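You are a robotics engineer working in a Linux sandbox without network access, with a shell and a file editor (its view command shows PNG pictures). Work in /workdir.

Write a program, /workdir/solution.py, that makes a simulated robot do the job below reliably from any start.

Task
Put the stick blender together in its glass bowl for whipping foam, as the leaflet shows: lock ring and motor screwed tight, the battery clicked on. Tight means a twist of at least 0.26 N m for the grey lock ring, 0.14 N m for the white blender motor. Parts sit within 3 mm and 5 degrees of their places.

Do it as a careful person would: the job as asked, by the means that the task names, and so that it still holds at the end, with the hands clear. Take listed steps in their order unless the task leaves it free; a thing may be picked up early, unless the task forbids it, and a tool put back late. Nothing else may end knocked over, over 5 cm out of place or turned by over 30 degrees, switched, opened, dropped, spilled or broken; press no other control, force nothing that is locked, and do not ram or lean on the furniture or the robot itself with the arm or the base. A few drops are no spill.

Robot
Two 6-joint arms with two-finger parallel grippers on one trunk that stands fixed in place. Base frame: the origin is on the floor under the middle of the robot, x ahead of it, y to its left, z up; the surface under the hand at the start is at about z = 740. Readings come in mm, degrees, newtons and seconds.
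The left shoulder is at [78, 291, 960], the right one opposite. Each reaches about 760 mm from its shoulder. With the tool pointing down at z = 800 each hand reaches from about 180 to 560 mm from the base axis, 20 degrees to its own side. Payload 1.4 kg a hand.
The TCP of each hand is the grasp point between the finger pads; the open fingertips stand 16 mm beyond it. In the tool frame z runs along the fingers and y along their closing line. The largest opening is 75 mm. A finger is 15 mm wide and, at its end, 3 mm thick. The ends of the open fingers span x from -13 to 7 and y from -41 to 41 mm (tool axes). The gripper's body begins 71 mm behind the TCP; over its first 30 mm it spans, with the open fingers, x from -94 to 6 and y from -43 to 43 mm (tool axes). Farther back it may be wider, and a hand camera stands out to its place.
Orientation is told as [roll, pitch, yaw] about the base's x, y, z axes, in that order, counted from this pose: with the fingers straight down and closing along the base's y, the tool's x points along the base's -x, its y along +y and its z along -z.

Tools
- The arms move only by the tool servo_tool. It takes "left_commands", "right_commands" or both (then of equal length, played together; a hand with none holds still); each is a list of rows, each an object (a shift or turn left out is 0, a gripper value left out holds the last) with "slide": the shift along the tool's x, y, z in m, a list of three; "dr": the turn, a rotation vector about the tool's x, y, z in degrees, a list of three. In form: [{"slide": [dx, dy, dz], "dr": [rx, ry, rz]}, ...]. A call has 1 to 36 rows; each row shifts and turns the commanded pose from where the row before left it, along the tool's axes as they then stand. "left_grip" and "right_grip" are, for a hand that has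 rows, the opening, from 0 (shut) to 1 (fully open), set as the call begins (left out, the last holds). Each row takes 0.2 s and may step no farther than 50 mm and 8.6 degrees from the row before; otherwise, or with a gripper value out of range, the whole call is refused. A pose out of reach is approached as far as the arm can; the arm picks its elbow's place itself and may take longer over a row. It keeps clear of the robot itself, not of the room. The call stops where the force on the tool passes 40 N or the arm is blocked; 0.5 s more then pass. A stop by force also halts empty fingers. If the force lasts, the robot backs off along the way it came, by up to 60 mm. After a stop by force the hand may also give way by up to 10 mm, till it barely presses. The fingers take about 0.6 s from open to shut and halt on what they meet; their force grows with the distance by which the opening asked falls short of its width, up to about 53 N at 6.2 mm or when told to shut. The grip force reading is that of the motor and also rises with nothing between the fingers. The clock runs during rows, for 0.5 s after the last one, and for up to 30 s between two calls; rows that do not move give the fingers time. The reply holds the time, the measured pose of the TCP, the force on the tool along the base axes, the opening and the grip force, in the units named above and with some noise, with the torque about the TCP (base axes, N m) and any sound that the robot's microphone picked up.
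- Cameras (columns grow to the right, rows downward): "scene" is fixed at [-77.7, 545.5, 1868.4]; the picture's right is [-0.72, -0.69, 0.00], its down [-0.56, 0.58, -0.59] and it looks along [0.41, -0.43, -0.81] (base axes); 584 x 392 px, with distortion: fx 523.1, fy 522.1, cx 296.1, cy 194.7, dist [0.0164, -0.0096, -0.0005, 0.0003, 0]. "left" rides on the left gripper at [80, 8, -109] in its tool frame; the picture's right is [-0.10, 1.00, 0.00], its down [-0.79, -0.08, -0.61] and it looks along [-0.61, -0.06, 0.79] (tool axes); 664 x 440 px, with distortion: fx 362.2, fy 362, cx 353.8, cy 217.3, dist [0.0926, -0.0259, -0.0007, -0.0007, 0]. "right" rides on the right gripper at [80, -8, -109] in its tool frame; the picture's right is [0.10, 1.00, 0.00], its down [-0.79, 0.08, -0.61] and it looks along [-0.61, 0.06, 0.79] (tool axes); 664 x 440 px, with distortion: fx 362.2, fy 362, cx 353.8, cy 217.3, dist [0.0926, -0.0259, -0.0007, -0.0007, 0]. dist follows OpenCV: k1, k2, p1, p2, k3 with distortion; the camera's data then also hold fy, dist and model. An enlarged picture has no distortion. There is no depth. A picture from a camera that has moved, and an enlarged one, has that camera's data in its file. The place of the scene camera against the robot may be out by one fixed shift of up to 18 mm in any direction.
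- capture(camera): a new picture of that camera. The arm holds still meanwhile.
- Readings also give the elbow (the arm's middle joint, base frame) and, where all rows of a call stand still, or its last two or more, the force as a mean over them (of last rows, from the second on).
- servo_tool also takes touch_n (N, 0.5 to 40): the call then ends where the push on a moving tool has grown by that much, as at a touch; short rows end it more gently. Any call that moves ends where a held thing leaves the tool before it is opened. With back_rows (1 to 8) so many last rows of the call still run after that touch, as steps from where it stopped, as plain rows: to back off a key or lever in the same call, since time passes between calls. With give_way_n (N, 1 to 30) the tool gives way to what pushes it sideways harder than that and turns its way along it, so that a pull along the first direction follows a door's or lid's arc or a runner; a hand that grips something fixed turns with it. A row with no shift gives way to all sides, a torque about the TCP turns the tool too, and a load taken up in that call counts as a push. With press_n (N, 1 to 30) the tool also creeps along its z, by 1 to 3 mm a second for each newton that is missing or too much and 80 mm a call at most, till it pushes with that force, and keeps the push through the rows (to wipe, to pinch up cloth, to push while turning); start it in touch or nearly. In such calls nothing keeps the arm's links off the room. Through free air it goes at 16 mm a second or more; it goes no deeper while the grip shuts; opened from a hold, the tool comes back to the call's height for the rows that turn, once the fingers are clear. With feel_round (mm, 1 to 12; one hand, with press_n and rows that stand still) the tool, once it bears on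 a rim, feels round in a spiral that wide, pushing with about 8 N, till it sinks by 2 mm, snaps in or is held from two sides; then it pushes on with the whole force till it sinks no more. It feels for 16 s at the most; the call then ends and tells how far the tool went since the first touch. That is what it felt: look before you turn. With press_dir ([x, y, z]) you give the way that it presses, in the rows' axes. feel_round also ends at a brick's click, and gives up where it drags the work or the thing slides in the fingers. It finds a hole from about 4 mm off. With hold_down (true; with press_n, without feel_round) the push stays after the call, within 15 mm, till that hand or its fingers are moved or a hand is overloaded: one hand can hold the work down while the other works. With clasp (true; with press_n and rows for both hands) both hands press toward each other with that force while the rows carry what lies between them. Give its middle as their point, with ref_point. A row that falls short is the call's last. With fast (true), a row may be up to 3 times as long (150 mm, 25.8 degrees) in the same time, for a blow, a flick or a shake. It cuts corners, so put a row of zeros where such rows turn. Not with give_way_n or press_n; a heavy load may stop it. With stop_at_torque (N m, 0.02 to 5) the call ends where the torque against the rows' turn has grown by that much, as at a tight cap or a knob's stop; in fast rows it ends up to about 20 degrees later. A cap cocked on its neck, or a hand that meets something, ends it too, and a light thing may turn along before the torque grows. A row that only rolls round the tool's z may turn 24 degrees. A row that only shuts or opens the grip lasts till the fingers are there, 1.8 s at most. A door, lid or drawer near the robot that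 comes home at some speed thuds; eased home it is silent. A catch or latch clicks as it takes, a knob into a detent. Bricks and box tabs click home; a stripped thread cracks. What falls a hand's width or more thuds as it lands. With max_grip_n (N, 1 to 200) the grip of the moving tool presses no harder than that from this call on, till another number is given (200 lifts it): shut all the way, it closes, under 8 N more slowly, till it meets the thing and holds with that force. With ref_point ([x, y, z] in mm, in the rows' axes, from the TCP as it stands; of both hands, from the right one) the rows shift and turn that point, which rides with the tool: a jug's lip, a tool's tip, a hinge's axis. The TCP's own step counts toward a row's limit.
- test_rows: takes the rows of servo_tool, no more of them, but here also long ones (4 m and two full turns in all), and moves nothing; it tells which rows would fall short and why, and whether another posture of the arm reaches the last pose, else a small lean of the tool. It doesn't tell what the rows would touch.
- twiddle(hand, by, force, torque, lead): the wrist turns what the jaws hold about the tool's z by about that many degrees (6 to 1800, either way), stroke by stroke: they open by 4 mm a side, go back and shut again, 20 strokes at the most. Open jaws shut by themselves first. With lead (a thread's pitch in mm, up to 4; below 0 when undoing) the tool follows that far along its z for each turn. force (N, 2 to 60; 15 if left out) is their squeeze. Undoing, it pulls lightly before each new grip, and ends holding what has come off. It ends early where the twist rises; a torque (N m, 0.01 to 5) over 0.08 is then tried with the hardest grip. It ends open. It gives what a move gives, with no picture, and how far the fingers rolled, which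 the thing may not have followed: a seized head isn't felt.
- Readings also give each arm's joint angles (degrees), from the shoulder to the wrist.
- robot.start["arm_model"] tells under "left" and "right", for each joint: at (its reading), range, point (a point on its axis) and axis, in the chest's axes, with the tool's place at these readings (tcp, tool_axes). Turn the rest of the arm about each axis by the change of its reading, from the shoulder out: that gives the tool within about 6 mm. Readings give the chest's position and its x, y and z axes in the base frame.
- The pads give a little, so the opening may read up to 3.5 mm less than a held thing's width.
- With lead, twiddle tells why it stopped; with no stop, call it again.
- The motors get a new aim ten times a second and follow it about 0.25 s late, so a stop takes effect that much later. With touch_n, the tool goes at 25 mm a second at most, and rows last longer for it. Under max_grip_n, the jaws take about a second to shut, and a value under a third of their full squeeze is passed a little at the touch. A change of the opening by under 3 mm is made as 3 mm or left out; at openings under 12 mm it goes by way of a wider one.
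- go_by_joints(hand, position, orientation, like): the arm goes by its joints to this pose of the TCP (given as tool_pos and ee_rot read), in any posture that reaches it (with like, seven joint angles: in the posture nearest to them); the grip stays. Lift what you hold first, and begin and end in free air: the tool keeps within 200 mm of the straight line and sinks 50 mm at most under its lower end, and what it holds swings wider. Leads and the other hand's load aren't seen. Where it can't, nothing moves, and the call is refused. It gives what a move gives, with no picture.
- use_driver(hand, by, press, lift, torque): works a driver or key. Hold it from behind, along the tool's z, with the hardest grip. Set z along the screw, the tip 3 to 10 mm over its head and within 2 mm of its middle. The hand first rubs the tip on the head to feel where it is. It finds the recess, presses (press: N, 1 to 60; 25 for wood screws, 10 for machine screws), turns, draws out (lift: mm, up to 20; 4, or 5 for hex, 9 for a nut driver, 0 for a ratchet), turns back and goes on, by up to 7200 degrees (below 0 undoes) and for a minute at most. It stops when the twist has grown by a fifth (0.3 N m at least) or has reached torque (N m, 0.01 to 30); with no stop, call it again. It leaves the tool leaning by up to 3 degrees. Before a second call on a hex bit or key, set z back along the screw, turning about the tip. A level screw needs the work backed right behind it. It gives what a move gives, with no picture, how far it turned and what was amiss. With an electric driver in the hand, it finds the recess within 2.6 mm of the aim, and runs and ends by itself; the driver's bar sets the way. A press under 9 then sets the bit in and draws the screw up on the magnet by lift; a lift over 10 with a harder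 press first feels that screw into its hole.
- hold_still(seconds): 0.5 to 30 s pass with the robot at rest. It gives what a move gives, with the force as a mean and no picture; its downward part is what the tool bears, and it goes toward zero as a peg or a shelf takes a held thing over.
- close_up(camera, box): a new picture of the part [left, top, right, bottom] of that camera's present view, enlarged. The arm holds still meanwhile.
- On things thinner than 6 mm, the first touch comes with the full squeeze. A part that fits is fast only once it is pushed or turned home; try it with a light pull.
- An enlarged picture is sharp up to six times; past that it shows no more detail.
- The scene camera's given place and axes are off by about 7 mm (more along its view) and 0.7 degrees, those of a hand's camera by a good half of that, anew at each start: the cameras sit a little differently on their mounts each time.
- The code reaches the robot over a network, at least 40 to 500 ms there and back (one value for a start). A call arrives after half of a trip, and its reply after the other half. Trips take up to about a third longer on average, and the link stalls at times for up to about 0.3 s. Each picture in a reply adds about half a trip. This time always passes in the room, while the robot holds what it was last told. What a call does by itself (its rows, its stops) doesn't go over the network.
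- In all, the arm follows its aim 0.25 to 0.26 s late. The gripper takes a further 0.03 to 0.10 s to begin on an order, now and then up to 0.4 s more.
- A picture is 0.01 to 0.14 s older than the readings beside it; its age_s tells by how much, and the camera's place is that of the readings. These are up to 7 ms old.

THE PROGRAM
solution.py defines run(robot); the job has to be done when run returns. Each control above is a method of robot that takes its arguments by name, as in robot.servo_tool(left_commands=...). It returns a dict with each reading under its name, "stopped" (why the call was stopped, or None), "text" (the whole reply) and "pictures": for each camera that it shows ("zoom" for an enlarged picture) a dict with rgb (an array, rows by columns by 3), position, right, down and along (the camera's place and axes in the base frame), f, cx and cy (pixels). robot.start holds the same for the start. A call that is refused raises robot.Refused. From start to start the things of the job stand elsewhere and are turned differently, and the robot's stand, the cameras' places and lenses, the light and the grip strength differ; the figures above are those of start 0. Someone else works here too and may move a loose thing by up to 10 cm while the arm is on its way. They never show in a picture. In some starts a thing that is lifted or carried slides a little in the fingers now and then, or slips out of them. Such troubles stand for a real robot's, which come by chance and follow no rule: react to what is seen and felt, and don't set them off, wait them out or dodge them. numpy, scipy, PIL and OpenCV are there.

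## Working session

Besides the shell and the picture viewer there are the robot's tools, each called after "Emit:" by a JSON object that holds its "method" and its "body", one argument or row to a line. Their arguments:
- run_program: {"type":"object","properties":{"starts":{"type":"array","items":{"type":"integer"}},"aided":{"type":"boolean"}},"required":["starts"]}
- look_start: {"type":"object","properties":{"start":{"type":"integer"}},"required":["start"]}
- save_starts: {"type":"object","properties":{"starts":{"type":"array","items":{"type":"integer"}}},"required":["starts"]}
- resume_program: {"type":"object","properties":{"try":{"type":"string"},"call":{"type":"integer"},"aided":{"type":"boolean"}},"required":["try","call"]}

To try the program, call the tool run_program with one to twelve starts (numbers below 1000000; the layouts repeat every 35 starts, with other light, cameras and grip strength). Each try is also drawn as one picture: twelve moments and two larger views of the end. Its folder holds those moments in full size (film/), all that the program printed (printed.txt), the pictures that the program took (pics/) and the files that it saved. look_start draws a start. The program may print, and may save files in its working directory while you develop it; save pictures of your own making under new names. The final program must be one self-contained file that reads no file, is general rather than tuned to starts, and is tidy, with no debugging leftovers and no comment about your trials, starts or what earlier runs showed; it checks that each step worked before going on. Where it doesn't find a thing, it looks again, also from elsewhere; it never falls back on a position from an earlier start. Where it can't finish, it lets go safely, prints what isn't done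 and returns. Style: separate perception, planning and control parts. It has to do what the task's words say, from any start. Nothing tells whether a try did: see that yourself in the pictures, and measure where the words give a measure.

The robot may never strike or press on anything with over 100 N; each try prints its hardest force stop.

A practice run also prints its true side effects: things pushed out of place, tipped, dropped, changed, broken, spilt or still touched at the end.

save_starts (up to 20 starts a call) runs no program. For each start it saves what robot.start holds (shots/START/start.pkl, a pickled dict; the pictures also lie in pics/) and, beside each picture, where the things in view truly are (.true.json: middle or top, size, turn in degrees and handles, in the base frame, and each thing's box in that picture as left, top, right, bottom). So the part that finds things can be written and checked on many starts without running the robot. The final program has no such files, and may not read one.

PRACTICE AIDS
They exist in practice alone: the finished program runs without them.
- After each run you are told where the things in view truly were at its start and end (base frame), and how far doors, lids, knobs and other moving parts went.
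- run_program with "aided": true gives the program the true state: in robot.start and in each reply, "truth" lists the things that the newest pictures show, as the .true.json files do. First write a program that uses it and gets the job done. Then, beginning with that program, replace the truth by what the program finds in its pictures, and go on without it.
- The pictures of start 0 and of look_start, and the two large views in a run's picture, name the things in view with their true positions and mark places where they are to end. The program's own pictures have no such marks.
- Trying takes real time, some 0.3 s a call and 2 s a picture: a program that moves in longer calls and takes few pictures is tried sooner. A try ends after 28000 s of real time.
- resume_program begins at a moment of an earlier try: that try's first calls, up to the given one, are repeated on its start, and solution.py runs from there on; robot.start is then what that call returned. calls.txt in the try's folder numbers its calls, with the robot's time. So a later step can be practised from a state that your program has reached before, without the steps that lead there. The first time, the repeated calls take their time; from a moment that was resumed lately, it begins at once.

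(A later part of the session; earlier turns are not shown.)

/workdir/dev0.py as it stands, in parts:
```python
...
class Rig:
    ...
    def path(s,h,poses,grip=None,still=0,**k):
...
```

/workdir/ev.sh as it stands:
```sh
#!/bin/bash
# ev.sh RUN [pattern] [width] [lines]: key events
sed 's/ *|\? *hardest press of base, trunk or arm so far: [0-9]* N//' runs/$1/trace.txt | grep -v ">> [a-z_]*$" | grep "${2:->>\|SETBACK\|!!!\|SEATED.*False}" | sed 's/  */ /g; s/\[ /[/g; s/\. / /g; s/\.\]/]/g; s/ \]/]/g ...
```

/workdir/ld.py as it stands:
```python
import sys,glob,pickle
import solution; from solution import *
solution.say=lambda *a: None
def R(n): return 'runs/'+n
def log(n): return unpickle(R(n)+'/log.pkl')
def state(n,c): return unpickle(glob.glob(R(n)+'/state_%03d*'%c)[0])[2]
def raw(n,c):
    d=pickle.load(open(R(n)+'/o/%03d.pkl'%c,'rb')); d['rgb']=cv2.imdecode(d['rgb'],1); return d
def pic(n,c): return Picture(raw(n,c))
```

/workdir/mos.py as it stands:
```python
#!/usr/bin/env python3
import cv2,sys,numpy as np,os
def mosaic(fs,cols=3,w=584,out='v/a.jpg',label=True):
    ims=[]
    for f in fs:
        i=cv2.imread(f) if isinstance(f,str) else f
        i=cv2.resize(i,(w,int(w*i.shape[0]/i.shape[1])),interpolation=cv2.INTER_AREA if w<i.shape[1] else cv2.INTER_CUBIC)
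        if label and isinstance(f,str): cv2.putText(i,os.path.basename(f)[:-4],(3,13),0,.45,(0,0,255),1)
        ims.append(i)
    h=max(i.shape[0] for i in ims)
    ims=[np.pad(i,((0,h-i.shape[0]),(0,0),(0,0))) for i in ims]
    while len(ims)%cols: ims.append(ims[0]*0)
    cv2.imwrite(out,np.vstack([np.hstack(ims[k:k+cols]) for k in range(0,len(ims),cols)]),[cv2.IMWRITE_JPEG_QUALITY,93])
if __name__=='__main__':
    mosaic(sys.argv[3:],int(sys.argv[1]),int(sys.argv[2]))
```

Emit:
{"method": "run_program", "body": {
  "starts": [37,39,41,42,43,44,45,46,47,49,50,22],
  "aided": true
}}

```text
start 37: the program ran to its end; ended at 1137 s after 543 calls; force stops 0; side effects: none; picture: runs/030_start37/film.png
truly, at the start (base frame, mm): bowl stand middle [631.0, -27.0, 756.0], turned 81.0 degrees; small glass bowl middle [620.0, 150.0, 784.0], turned 98.0 degrees; white blender foot middle [327.0, -43.0, 763.0], turned -114.0 degrees; clear splash lid middle [620.0, -218.0, 762.0], turned -87.0 degrees; teal shaft bush middle [460.0, 144.0, 757.0], turned -87.0 degrees; black drive coupling middle [472.0, -251.0, 760.0], turned 17.0 degrees; grey lock ring middle [383.0, 238.0, 754.0], turned 167.0 degrees; white blender motor middle [442.0, -112.0, 772.0], turned 39.0 degrees; teal battery pack middle [418.0, -199.0, 767.0], turned 75.0 degrees; green parts board middle [566.0, -26.0, 744.0], turned -87.0 degrees
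truly, at the end (base frame, mm): small glass bowl middle [296.0, -43.0, 785.0], turned 2.0 degrees; white blender foot middle [294.0, -44.0, 819.0], turned 161.0 degrees; clear splash lid middle [295.0, -44.0, 828.0], turned 140.0 degrees; grey lock ring middle [295.0, -44.0, 840.0], turned -24.0 degrees; white blender motor middle [294.0, -44.0, 925.0], turned 103.0 degrees; teal battery pack middle [295.0, -44.0, 993.0], turned 125.0 degrees; teal t-shirt middle [561.0, 543.0, 772.0], its own corners (two of the hem, then the upper outer ends) [[565.0, 464.0, 741.0], [557.0, 536.0, 741.0], [659.0, 592.0, 741.0], [484.0, 488.0, 741.0]], the middle of its top edge [584.0, 627.0, 745.0], 20% lying open
psta 80; mbow 106; mfoo 133; [151 lid is not seen over foot] mlid 202; mbus 244; mrin 283; srin 382 0.48@12; mcou 408; mmot 446; smot 500 0.34@26; mbat 535;

start 39: the program ran to its end; ended at 992 s after 503 calls; force stops 0; side effects: none; picture: runs/030_start39/film.png
truly, at the start (base frame, mm): bowl stand middle [573.0, 24.0, 756.0], turned -176.0 degrees; small glass bowl middle [584.0, 215.0, 784.0], turned -94.0 degrees; white blender foot middle [451.0, 14.0, 814.0], turned 125.0 degrees; clear splash lid middle [575.0, -175.0, 762.0], turned -90.0 degrees; teal shaft bush middle [433.0, 195.0, 757.0], turned -90.0 degrees; grey lock ring middle [309.0, 266.0, 750.0], turned -122.0 degrees; white blender motor middle [352.0, 20.0, 768.0], turned -100.0 degrees; teal battery pack middle [426.0, -116.0, 769.0], turned 84.0 degrees; green parts board middle [530.0, 20.0, 744.0], turned -90.0 degrees
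truly, at the end (base frame, mm): bowl stand middle [297.0, -41.0, 748.0], turned 64.0 degrees; small glass bowl middle [298.0, -42.0, 785.0], turned -136.0 degrees; white blender foot middle [297.0, -43.0, 819.0], turned 45.0 degrees; clear splash lid middle [298.0, -43.0, 828.0], turned 147.0 degrees; grey lock ring middle [298.0, -43.0, 840.0], turned 70.0 degrees; white blender motor middle [297.0, -43.0, 925.0], turned -98.0 degrees; teal battery pack middle [297.0, -43.0, 993.0], turned 73.0 degrees; teal t-shirt middle [510.0, 593.0, 772.0], its own corners (two of the hem, then the upper outer ends) [[515.0, 514.0, 741.0], [507.0, 586.0, 741.0], [609.0, 643.0, 741.0], [434.0, 538.0, 741.0]], the middle of its top edge [533.0, 677.0, 745.0], 20% lying open
psta 81; mbow 106; mfoo 137; mlid 169; mbus 211; mrin 251; srin 344 0.43@12; mcou 371; mmot 407; smot 459 0.30@26; mbat 495;

start 41: the program ran to its end; ended at 1303 s after 576 calls; force stops 0; side effects: none; picture: runs/030_start41/film.png
truly, at the start (base frame, mm): bowl stand middle [590.0, -37.0, 756.0], turned -90.0 degrees; small glass bowl middle [630.0, 158.0, 784.0], turned -90.0 degrees; white blender foot middle [466.0, 50.0, 814.0], turned 130.0 degrees; clear splash lid middle [629.0, -232.0, 762.0], turned -90.0 degrees; teal shaft bush middle [488.0, 138.0, 757.0], turned -90.0 degrees; black drive coupling middle [570.0, -358.0, 748.0], turned -19.0 degrees; grey lock ring middle [452.0, 348.0, 750.0], turned 24.0 degrees; white blender motor middle [457.0, -84.0, 772.0], turned 146.0 degrees; teal battery pack middle [484.0, -183.0, 769.0], turned 170.0 degrees
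truly, at the end (base frame, mm): bowl stand middle [295.0, -39.0, 748.0], turned -31.0 degrees; small glass bowl middle [295.0, -39.0, 785.0], turned 169.0 degrees; white blender foot middle [296.0, -38.0, 819.0], turned -80.0 degrees; clear splash lid middle [296.0, -38.0, 828.0], turned -95.0 degrees; black drive coupling middle [296.0, -38.0, 885.0], turned 0.0 degrees; grey lock ring middle [296.0, -38.0, 840.0], turned -83.0 degrees; white blender motor middle [296.0, -38.0, 925.0], turned 38.0 degrees; teal battery pack middle [296.0, -38.0, 992.0], turned -149.0 degrees; teal t-shirt middle [561.0, 543.0, 772.0], its own corners (two of the hem, then the upper outer ends) [[565.0, 464.0, 741.0], [557.0, 536.0, 741.0], [659.0, 592.0, 741.0], [484.0, 488.0, 741.0]], the middle of its top edge [584.0, 627.0, 745.0], 20% lying open
[49 stand slipped out of hand] psta 89; mbow 116; [119 foot is not where it was] mfoo 176; [181 lid is not where it was] mlid 235; mbus 277; mrin 322; srin 410 0.40@17; mcou 437; mmot 469; smot 534 0.23@26; mbat 569;

start 42: the program ran to its end; ended at 1001 s after 513 calls; force stops 0; side effects: none; picture: runs/030_start42/film.png
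truly, at the start (base frame, mm): bowl stand middle [594.0, -128.0, 756.0], turned -3.0 degrees; small glass bowl middle [609.0, 78.0, 784.0], turned -90.0 degrees; white blender foot middle [428.0, -85.0, 814.0], turned 122.0 degrees; clear splash lid middle [607.0, -312.0, 762.0], turned -90.0 degrees; teal shaft bush middle [441.0, 34.0, 757.0], turned 21.0 degrees; black drive coupling middle [491.0, -326.0, 760.0], turned -50.0 degrees; grey lock ring middle [432.0, 137.0, 758.0], turned 162.0 degrees; white blender motor middle [468.0, -178.0, 772.0], turned -76.0 degrees; teal battery pack middle [434.0, -293.0, 769.0], turned 88.0 degrees; green parts board middle [563.0, -116.0, 744.0], turned -90.0 degrees
truly, at the end (base frame, mm): bowl stand middle [283.0, -39.0, 748.0], turned 137.0 degrees; small glass bowl middle [283.0, -38.0, 785.0], turned -172.0 degrees; white blender foot middle [284.0, -39.0, 819.0], turned 160.0 degrees; clear splash lid middle [283.0, -39.0, 828.0], turned -140.0 degrees; grey lock ring middle [283.0, -39.0, 840.0], turned 18.0 degrees; white blender motor middle [284.0, -39.0, 925.0], turned -120.0 degrees; teal battery pack middle [284.0, -39.0, 992.0], turned 68.0 degrees; teal t-shirt middle [561.0, 443.0, 772.0], its own corners (two of the hem, then the upper outer ends) [[565.0, 364.0, 741.0], [557.0, 436.0, 741.0], [659.0, 492.0, 741.0], [484.0, 388.0, 741.0]], the middle of its top edge [584.0, 527.0, 745.0], 20% lying open
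psta 59; mbow 91; mfoo 119; mlid 153; mbus 213; mrin 254; srin 350 0.45@15; mcou 380; mmot 413; smot 465 0.20@24; mbat 505;

start 43: the program ran to its end; ended at 1169 s after 506 calls; force stops 0; side effects: none; picture: runs/030_start43/film.png
truly, at the start (base frame, mm): bowl stand middle [644.0, -79.0, 756.0], turned -146.0 degrees; small glass bowl middle [630.0, 116.0, 784.0], turned -94.0 degrees; white blender foot middle [500.0, -96.0, 814.0], turned 168.0 degrees; clear splash lid middle [605.0, -273.0, 762.0], turned -94.0 degrees; teal shaft bush middle [441.0, 103.0, 757.0], turned 89.0 degrees; black drive coupling middle [459.0, -324.0, 760.0], turned -94.0 degrees; grey lock ring middle [482.0, 226.0, 758.0], turned -58.0 degrees; white blender motor middle [400.0, -104.0, 764.0], turned -172.0 degrees; teal battery pack middle [431.0, -241.0, 769.0], turned 136.0 degrees; green parts board middle [572.0, -76.0, 744.0], turned -94.0 degrees
truly, at the end (base frame, mm): bowl stand middle [261.0, 6.0, 748.0], turned -90.0 degrees; small glass bowl middle [261.0, 7.0, 785.0], turned 163.0 degrees; white blender foot middle [261.0, 6.0, 819.0], turned -162.0 degrees; clear splash lid middle [261.0, 6.0, 828.0], turned -26.0 degrees; grey lock ring middle [261.0, 6.0, 840.0], turned 165.0 degrees; white blender motor middle [261.0, 6.0, 925.0], turned -90.0 degrees; teal battery pack middle [261.0, 6.0, 992.0], turned 95.0 degrees; teal t-shirt middle [561.0, 493.0, 772.0], its own corners (two of the hem, then the upper outer ends) [[565.0, 414.0, 741.0], [557.0, 486.0, 741.0], [659.0, 543.0, 741.0], [484.0, 438.0, 741.0]], the middle of its top edge [583.0, 577.0, 745.0], 20% lying open
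[43 stand is not where it was] psta 83; mbow 111; mfoo 139; mlid 175; mbus 218; mrin 256; srin 348 0.38@11; mcou 374; mmot 408; smot 464 0.28@26; mbat 499;

start 44: the program ran to its end; ended at 1898 s after 436 calls; force stops 0; side effects: none; picture: runs/030_start44/film.png
truly, at the start (base frame, mm): bowl stand middle [592.0, 19.0, 756.0], turned 179.0 degrees; small glass bowl middle [563.0, 198.0, 784.0], turned -90.0 degrees; white blender foot middle [262.0, 121.0, 763.0], turned -90.0 degrees; clear splash lid middle [562.0, -192.0, 762.0], turned -90.0 degrees; teal shaft bush middle [376.0, 208.0, 757.0], turned -99.0 degrees; black drive coupling middle [399.0, -227.0, 760.0], turned 147.0 degrees; grey lock ring middle [402.0, 374.0, 750.0], turned 75.0 degrees; white blender motor middle [418.0, -117.0, 772.0], turned -83.0 degrees; teal battery pack middle [462.0, -22.0, 769.0], turned 69.0 degrees; green parts board middle [517.0, 3.0, 744.0], turned -90.0 degrees; teal t-shirt middle [510.0, 593.0, 772.0], its own corners (two of the hem, then the upper outer ends) [[515.0, 514.0, 741.0], [507.0, 586.0, 741.0], [609.0, 643.0, 741.0], [434.0, 538.0, 741.0]], the middle of its top edge [533.0, 677.0, 745.0], 20% lying open
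truly, at the end (base frame, mm): bowl stand middle [270.0, -37.0, 748.0], turned 131.0 degrees; small glass bowl middle [271.0, -37.0, 785.0], turned -145.0 degrees; white blender foot middle [262.0, 121.0, 763.0], turned -90.0 degrees; clear splash lid middle [562.0, -192.0, 762.0], turned -90.0 degrees; teal shaft bush middle [376.0, 208.0, 757.0], turned -99.0 degrees; black drive coupling middle [399.0, -227.0, 760.0], turned 147.0 degrees; grey lock ring middle [402.0, 374.0, 750.0], turned 75.0 degrees; white blender motor middle [422.0, -117.0, 772.0], turned -3.0 degrees; teal battery pack middle [462.0, -22.0, 769.0], turned 69.0 degrees; teal t-shirt middle [510.0, 593.0, 772.0], its own corners (two of the hem, then the upper outer ends) [[515.0, 514.0, 741.0], [507.0, 586.0, 741.0], [609.0, 643.0, 741.0], [434.0, 538.0, 741.0]], the middle of its top edge [533.0, 677.0, 745.0], 20% lying open
psta 57; mbow 84; [84 no hand can get at foot] [113 no hand can get at foot] [177 no hand can get at foot] [242 no hand can get at foot] [307 no hand can get at foot] [370 no hand can get at foot] [436 no hand can get at foot] GAVE UP no hand can get at the foot
Not done: mount the foot, mount the lid, mount the bush, mount the ring, screw the ring, mount the coupling, mount the motor, screw the motor, mount the battery

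start 45: the program ran to its end; ended at 1559 s after 627 calls; force stops 0; side effects: none; picture: runs/030_start45/film.png
truly, at the start (base frame, mm): bowl stand middle [593.0, -34.0, 756.0], turned -96.0 degrees; small glass bowl middle [566.0, 149.0, 784.0], turned -90.0 degrees; white blender foot middle [432.0, 48.0, 814.0], turned -90.0 degrees; clear splash lid middle [568.0, -241.0, 762.0], turned -90.0 degrees; teal shaft bush middle [378.0, 129.0, 757.0], turned 73.0 degrees; black drive coupling middle [443.0, -304.0, 760.0], turned 4.0 degrees; grey lock ring middle [427.0, 247.0, 758.0], turned -50.0 degrees; white blender motor middle [443.0, -79.0, 772.0], turned 5.0 degrees; teal battery pack middle [385.0, -250.0, 769.0], turned -155.0 degrees; green parts board middle [522.0, -47.0, 744.0], turned -90.0 degrees
truly, at the end (base frame, mm): bowl stand middle [264.0, -40.0, 748.0], turned -3.0 degrees; small glass bowl middle [264.0, -41.0, 785.0], turned -164.0 degrees; white blender foot middle [263.0, -41.0, 819.0], turned 102.0 degrees; clear splash lid middle [263.0, -41.0, 828.0], turned -12.0 degrees; grey lock ring middle [263.0, -41.0, 840.0], turned 164.0 degrees; white blender motor middle [263.0, -41.0, 925.0], turned -151.0 degrees; teal battery pack middle [263.0, -41.0, 992.0], turned 165.0 degrees; teal t-shirt middle [510.0, 543.0, 772.0], its own corners (two of the hem, then the upper outer ends) [[515.0, 464.0, 741.0], [507.0, 536.0, 741.0], [609.0, 593.0, 741.0], [434.0, 488.0, 741.0]], the middle of its top edge [533.0, 627.0, 745.0], 20% lying open
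psta 59; mbow 88; mfoo 115; [127 left hand has no clear way] [131 lid is not seen over foot] [166 left hand has no clear way] [170 lid is not seen over foot] [204 left hand has no clear way] [208 lid is not seen over foot] [241 left hand has no clear way] mlid 263; mbus 301; [315 right hand has no clear way] [315 right hand has no clear way] mrin 341; srin 431 0.48@17; mcou 463; mmot 498; smot 549 0.30@23; [561 battery slipped out of hand] mbat 620;

start 46: the program ran to its end; ended at 1129 s after 505 calls; force stops 0; side effects: none; picture: runs/030_start46/film.png
truly, at the start (base frame, mm): bowl stand middle [584.0, -24.0, 756.0], turned 11.0 degrees; small glass bowl middle [635.0, 149.0, 784.0], turned -91.0 degrees; white blender foot middle [365.0, -98.0, 806.0], turned 74.0 degrees; clear splash lid middle [626.0, -241.0, 762.0], turned -91.0 degrees; teal shaft bush middle [493.0, 132.0, 757.0], turned -91.0 degrees; black drive coupling middle [528.0, -122.0, 760.0], turned 5.0 degrees; grey lock ring middle [477.0, 236.0, 758.0], turned -128.0 degrees; white blender motor middle [403.0, -1.0, 768.0], turned -103.0 degrees; teal battery pack middle [469.0, -190.0, 769.0], turned -59.0 degrees; green parts board middle [585.0, -45.0, 744.0], turned -91.0 degrees
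truly, at the end (base frame, mm): bowl stand middle [292.0, -44.0, 748.0], turned 48.0 degrees; small glass bowl middle [292.0, -45.0, 785.0], turned 166.0 degrees; white blender foot middle [292.0, -45.0, 819.0], turned 86.0 degrees; clear splash lid middle [292.0, -46.0, 828.0], turned -89.0 degrees; grey lock ring middle [292.0, -46.0, 840.0], turned 90.0 degrees; white blender motor middle [292.0, -45.0, 925.0], turned 97.0 degrees; teal battery pack middle [292.0, -45.0, 992.0], turned 41.0 degrees; teal t-shirt middle [561.0, 543.0, 772.0], its own corners (two of the hem, then the upper outer ends) [[565.0, 464.0, 741.0], [557.0, 536.0, 741.0], [659.0, 592.0, 741.0], [484.0, 488.0, 741.0]], the middle of its top edge [584.0, 627.0, 745.0], 20% lying open
psta 92; mbow 118; mfoo 146; mlid 178; mbus 227; mrin 269; srin 354 0.37@14; mcou 380; mmot 411; smot 461 0.25@25; mbat 498;

start 47: the program ran to its end; ended at 1357 s after 580 calls; force stops 0; side effects: none; picture: runs/030_start47/film.png
truly, at the start (base frame, mm): bowl stand middle [655.0, 14.0, 756.0], turned 171.0 degrees; small glass bowl middle [629.0, 215.0, 784.0], turned -92.0 degrees; white blender foot middle [447.0, 9.0, 814.0], turned 93.0 degrees; clear splash lid middle [635.0, -178.0, 762.0], turned -86.0 degrees; teal shaft bush middle [435.0, 199.0, 756.0], turned -108.0 degrees; black drive coupling middle [493.0, -193.0, 760.0], turned 175.0 degrees; grey lock ring middle [462.0, 375.0, 750.0], turned -15.0 degrees; white blender motor middle [379.0, -83.0, 767.0], turned 119.0 degrees; teal battery pack middle [436.0, -169.0, 769.0], turned -54.0 degrees; green parts board middle [578.0, 21.0, 744.0], turned -92.0 degrees
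truly, at the end (base frame, mm): small glass bowl middle [294.0, -38.0, 785.0], turned -164.0 degrees; white blender foot middle [294.0, -38.0, 819.0], turned 82.0 degrees; clear splash lid middle [294.0, -38.0, 828.0], turned -155.0 degrees; grey lock ring middle [294.0, -38.0, 840.0], turned 131.0 degrees; white blender motor middle [294.0, -38.0, 925.0], turned -63.0 degrees; teal battery pack middle [294.0, -37.0, 992.0], turned -117.0 degrees; teal t-shirt middle [561.0, 593.0, 772.0], its own corners (two of the hem, then the upper outer ends) [[565.0, 514.0, 741.0], [557.0, 586.0, 741.0], [659.0, 642.0, 741.0], [484.0, 538.0, 741.0]], the middle of its top edge [584.0, 677.0, 745.0], 20% lying open
[74 stand slipped out of hand] psta 113; mbow 141; [171 foot does not sit right] mfoo 207; mlid 241; mbus 287; mrin 326; srin 414 0.39@12; mcou 447; mmot 485; smot 535 0.25@25; mbat 572;

start 49: the program ran to its end; ended at 2875 s after 841 calls; force stops 0; side effects: none; picture: runs/030_start49/film.png
truly, at the start (base frame, mm): bowl stand middle [584.0, 67.0, 756.0], turned 57.0 degrees; small glass bowl middle [575.0, 265.0, 784.0], turned -90.0 degrees; white blender foot middle [300.0, -68.0, 763.0], turned -52.0 degrees; clear splash lid middle [575.0, -125.0, 762.0], turned -90.0 degrees; teal shaft bush middle [420.0, 283.0, 757.0], turned 48.0 degrees; black drive coupling middle [461.0, -160.0, 760.0], turned -60.0 degrees; grey lock ring middle [420.0, 392.0, 755.0], turned -60.0 degrees; white blender motor middle [314.0, 29.0, 764.0], turned -123.0 degrees; teal battery pack middle [433.0, -105.0, 769.0], turned -90.0 degrees; green parts board middle [530.0, 70.0, 744.0], turned -90.0 degrees
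truly, at the end (base frame, mm): bowl stand middle [293.0, -42.0, 748.0], turned 128.0 degrees; small glass bowl middle [294.0, -42.0, 785.0], turned -166.0 degrees; white blender foot middle [293.0, -41.0, 819.0], turned -36.0 degrees; clear splash lid middle [575.0, -125.0, 762.0], turned -90.0 degrees; teal shaft bush middle [420.0, 283.0, 757.0], turned 48.0 degrees; black drive coupling middle [461.0, -160.0, 760.0], turned -60.0 degrees; grey lock ring middle [420.0, 392.0, 755.0], turned -60.0 degrees; white blender motor middle [268.0, 322.0, 794.0], turned 53.0 degrees; teal battery pack middle [433.0, -105.0, 769.0], turned -90.0 degrees; teal t-shirt middle [511.0, 643.0, 772.0], its own corners (two of the hem, then the upper outer ends) [[515.0, 564.0, 741.0], [507.0, 636.0, 741.0], [609.0, 692.0, 741.0], [434.0, 588.0, 741.0]], the middle of its top edge [534.0, 727.0, 745.0], 20% lying open
[58 foot did not stay where it was set down] psta 160; mbow 185; [188 foot is not where it was] [255 no hand can get at foot] [311 foot is not where it was] [374 no hand can get at foot] [431 foot is not where it was] mfoo 482; [485 lid is not where it was] [557 lid is not where it was] [615 lid is nowhere to be seen] [671 lid is nowhere to be seen] [733 no hand can get at lid] [789 lid is nowhere to be seen] [841 lid is nowhere to be seen] GAVE UP the lid is nowhere to be seen
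Not done: mount the lid, mount the bush, mount the ring, screw the ring, mount the coupling, mount the motor, screw the motor, mount the battery

start 50: the program ran to its end; ended at 1513 s after 699 calls; force stops 0; side effects: none; picture: runs/030_start50/film.png
truly, at the start (base frame, mm): bowl stand middle [568.0, -140.0, 756.0], turned -95.0 degrees; small glass bowl middle [626.0, 51.0, 784.0], turned -95.0 degrees; white blender foot middle [349.0, -120.0, 763.0], turned -95.0 degrees; clear splash lid middle [589.0, -338.0, 762.0], turned -95.0 degrees; teal shaft bush middle [487.0, 93.0, 757.0], turned 103.0 degrees; black drive coupling middle [427.0, -367.0, 760.0], turned 42.0 degrees; grey lock ring middle [491.0, 178.0, 756.0], turned -179.0 degrees; white blender motor middle [464.0, -225.0, 802.0], turned -95.0 degrees; teal battery pack middle [432.0, -304.0, 769.0], turned 18.0 degrees; green parts board middle [563.0, -139.0, 744.0], turned -95.0 degrees
truly, at the end (base frame, mm): bowl stand middle [295.0, -40.0, 748.0], turned -20.0 degrees; small glass bowl middle [294.0, -39.0, 785.0], turned 174.0 degrees; white blender foot middle [295.0, -41.0, 819.0], turned -34.0 degrees; clear splash lid middle [294.0, -40.0, 828.0], turned 5.0 degrees; grey lock ring middle [294.0, -40.0, 840.0], turned 117.0 degrees; white blender motor middle [295.0, -41.0, 925.0], turned 165.0 degrees; teal battery pack middle [295.0, -41.0, 992.0], turned 57.0 degrees; teal t-shirt middle [561.0, 443.0, 772.0], its own corners (two of the hem, then the upper outer ends) [[565.0, 364.0, 741.0], [557.0, 436.0, 741.0], [659.0, 492.0, 741.0], [484.0, 388.0, 741.0]], the middle of its top edge [584.0, 527.0, 745.0], 20% lying open
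psta 83; mbow 114; mfoo 141; [211 lid does not go on] mfoo 273; mlid 307; [320 right hand has no clear way] mbus 354; [358 ring is not where it was] mrin 438; srin 530 0.46@15; mcou 558; mmot 599; smot 652 0.28@25; mbat 691;

start 22: the program ran to its end; ended at 1171 s after 483 calls; force stops 0; side effects: none; picture: runs/030_start22/film.png
truly, at the start (base frame, mm): bowl stand middle [600.0, -93.0, 756.0], turned -73.0 degrees; small glass bowl middle [616.0, 94.0, 784.0], turned 89.0 degrees; white blender foot middle [465.0, 5.0, 814.0], turned 2.0 degrees; clear splash lid middle [635.0, -282.0, 762.0], turned -87.0 degrees; teal shaft bush middle [461.0, 98.0, 757.0], turned 61.0 degrees; black drive coupling middle [414.0, -219.0, 748.0], turned 87.0 degrees; grey lock ring middle [478.0, 227.0, 756.0], turned 38.0 degrees; white blender motor middle [344.0, -141.0, 764.0], turned 151.0 degrees; teal battery pack middle [421.0, -318.0, 768.0], turned 123.0 degrees; green parts board middle [578.0, -82.0, 744.0], turned -91.0 degrees
truly, at the end (base frame, mm): bowl stand middle [265.0, 10.0, 748.0], turned 56.0 degrees; small glass bowl middle [266.0, 9.0, 785.0], turned 18.0 degrees; white blender foot middle [265.0, 10.0, 819.0], turned -78.0 degrees; clear splash lid middle [265.0, 10.0, 828.0], turned -115.0 degrees; grey lock ring middle [265.0, 10.0, 840.0], turned -175.0 degrees; white blender motor middle [265.0, 10.0, 925.0], turned -12.0 degrees; teal battery pack middle [265.0, 10.0, 992.0], turned -174.0 degrees; teal t-shirt middle [561.0, 493.0, 772.0], its own corners (two of the hem, then the upper outer ends) [[565.0, 414.0, 741.0], [557.0, 486.0, 741.0], [659.0, 542.0, 741.0], [484.0, 438.0, 741.0]], the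 middle of its top edge [584.0, 577.0, 745.0], 20% lying open
psta 59; mbow 89; mfoo 122; mlid 156; mbus 194; mrin 234; srin 324 0.37@13; mcou 353; mmot 386; smot 440 0.31@25; mbat 475;
```

```bash
cd /workdir; ./ev.sh 030_start49 "FIND\|SETBACK\|>>\|FAIL" 130 70 | tail -n +10
```

```text
52 see r foot FAIL 0.34,0.34,0.35 /0.74 moved [0 0 0] 0.0 err [4.5 -2.4 -2.8] tilt 0.3/0
58 see r foot FAIL 0.39,0.39,0.39,0.39 /0.80 moved [0 0 0] 0.0 err [5 -0.4 -3.3] tilt 0.6/0
58 SETBACK the foot did not stay where it was set down
74 FIND foot None true [324, -340, 806] 0 13s
116 FIND foot 0.43 [327.4 -340.2 807.2] tilt 1 true [324, -340, 806] 0 85s
185 see l stand FAIL 0.90 /0.05 moved [0 0 0] 0.0 err [1.1 1.6 -1.1] tilt 0.0/0
188 see r foot FAIL 0.36,0.36,0.36,0.36 /0.91 moved [0 0 0] 0.0 err [3.4 -0.2 1.2] tilt 0.8/0
188 SETBACK the foot is not where it was
207 FIND foot None true [324, -340, 806] 0 11s
249 FIND foot 0.51 [73.8 555.4 797] tilt 56 true [324, -340, 806] 0 !!! 84s
255 SETBACK no hand can get at the foot
263 FIND foot None true [324, -340, 806] 0 8s
303 FIND foot 0.39 [327.4 -339.8 803.9] tilt 1 true [324, -340, 806] 0 79s
311 see r foot FAIL 0.28,0.28,0.28,0.28 /1.00 moved [0 0 0] 0.0 err [3.4 0.2 -2.1] tilt 1.3/0
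311 SETBACK the foot is not where it was
328 FIND foot None true [324, -340, 806] 0 11s
368 FIND foot 0.50 [73.1 554.8 797.1] tilt 56 true [324, -340, 806] 0 !!! 100s
374 SETBACK no hand can get at the foot
381 FIND foot None true [324, -340, 806] 0 9s
421 FIND foot 0.34 [326.7 -338.7 803.3] tilt 0 true [324, -340, 806] 0 100s
431 see r foot FAIL 0.38,0.39 /0.85 moved [0 0 0] 0.0 err [4.3 1.1 -1.4] tilt 0.1/0
431 SETBACK the foot is not where it was
449 FIND foot 0.43 [326.5 -339.3 802.4] tilt 0 true [324, -340, 806] 0 13s
465 see r foot FAIL 0.39,0.39,0.38 /0.94 moved [0 0 0] 0.0 err [2 -1.6 -1.3] tilt 0.3/0
482 see r foot FAIL 0.42 /1.00 moved [0 0 0] 0.0 err [1.3 0.4 -2] tilt 0.8/0
485 see r lid FAIL 0.28,0.28,0.28,0.28 /0.71 moved [0 0 0] 0.0 err [4.9 -1 -4.6] tilt 1.2/0
485 SETBACK the lid is not where it was
503 FIND lid None true [575, -125, 762] 0 4s
547 FIND lid 0.43 [577.4 -125.2 762.6] tilt 0 true [575, -125, 762] 0 17s
557 see r lid FAIL 0.19,0.20 /0.75 moved [0 0 0] 0.0 err [3.2 -2.3 -1.3] tilt 0.0/0
557 SETBACK the lid is not where it was
573 FIND lid None true [575, -125, 762] 0 4s
615 FIND lid None true [575, -125, 762] 0 16s
615 SETBACK the lid is nowhere to be seen
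629 FIND lid None true [575, -125, 762] 0 4s
671 FIND lid None true [575, -125, 762] 0 18s
671 SETBACK the lid is nowhere to be seen
685 FIND lid None true [575, -125, 762] 0 3s
727 FIND lid 0.34 [659.3 -7.7 807.4] tilt 41 true [575, -125, 762] 0 !!! 19s
732 see r foot FAIL 0.37,0.38,0.38 /0.95 moved [0 0 0] 0.0 err [1.5 1.3 -1.6] tilt 0.0/0
733 SETBACK no hand can get at the lid
747 FIND lid None true [575, -125, 762] 0 3s
789 FIND lid None true [575, -125, 762] 0 17s
789 SETBACK the lid is nowhere to be seen
801 FIND lid None true [575, -125, 762] 0 3s
841 FIND lid None true [575, -125, 762] 0 18s
841 SETBACK the lid is nowhere to be seen
```

```bash
cd /workdir; python3 - <<'E'
from ld import *
fs=[]
for c in (311,485,557):
    cv2.imwrite('v/%d.png'%c,raw('030_start49',c)['rgb'][...,::-1]); fs.append('v/%d.png'%c); print(c,pic('030_start49',c).grain)
import os; os.system('python3 mos.py 3 640 '+' '.join(fs)+' runs/030_start49/o/311.jpg runs/030_start49/o/485.jpg runs/030_start49/o/557.jpg')
E
```

```text
311 0.008
485 0.008
557 0.008
```

View /workdir/v/a.jpg

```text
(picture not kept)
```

```bash
cd /workdir; python3 - <<'E'
from ld import *
o=''
for f in sorted(glob.glob('runs/030_start49/o/*.pkl')):
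    c=int(f[-7:-4])
    if 27<=c<=76 or 295<=c<=320:
        d=raw('030_start49',c); g=d['rgb'].min(2)
        if d['side']=='right': o+='%d%s m%d sat%d%%; '%(c,'z' if d.get('dist') is None else 'F',np.median(d['rgb']),100*(g>250).mean())
print(o); print([k for k in d if k not in('rgb',)]); d=raw('030_start49',311); print(d['rgb'][100:103,500:508,1])
import os; os.system('python3 mos.py 4 400 '+' '.join('runs/030_start49/o/%03d.jpg'%c for c in (52,58,65,67,69,71,73,188) if os.path.exists('runs/030_start49/o/%03d.jpg'%c)))
E
```

```text
29F m219 sat22%; 31F m254 sat41%; 33F m234 sat24%; 35F m171 sat15%; 37F m253 sat41%; 40z m253 sat45%; 42z m247 sat39%; 49z m244 sat39%; 52z m254 sat62%; 58z m225 sat41%; 69F m245 sat28%; 71F m239 sat32%; 73F m252 sat42%; 296F m245 sat26%; 298F m220 sat18%; 300F m164 sat10%; 302F m244 sat32%; 308z m211 sat20%; 311z m255 sat72%; 
['position', 'right', 'down', 'along', 'f', 'cx', 'cy', 'fy', 'dist', 'model', 'age_s', 'truth', 'reply', 'side']
[[254 255 255 255 255 254 255 255]
 [255 255 255 255 255 254 254 255]
 [255 255 255 255 255 254 254 255]]
```

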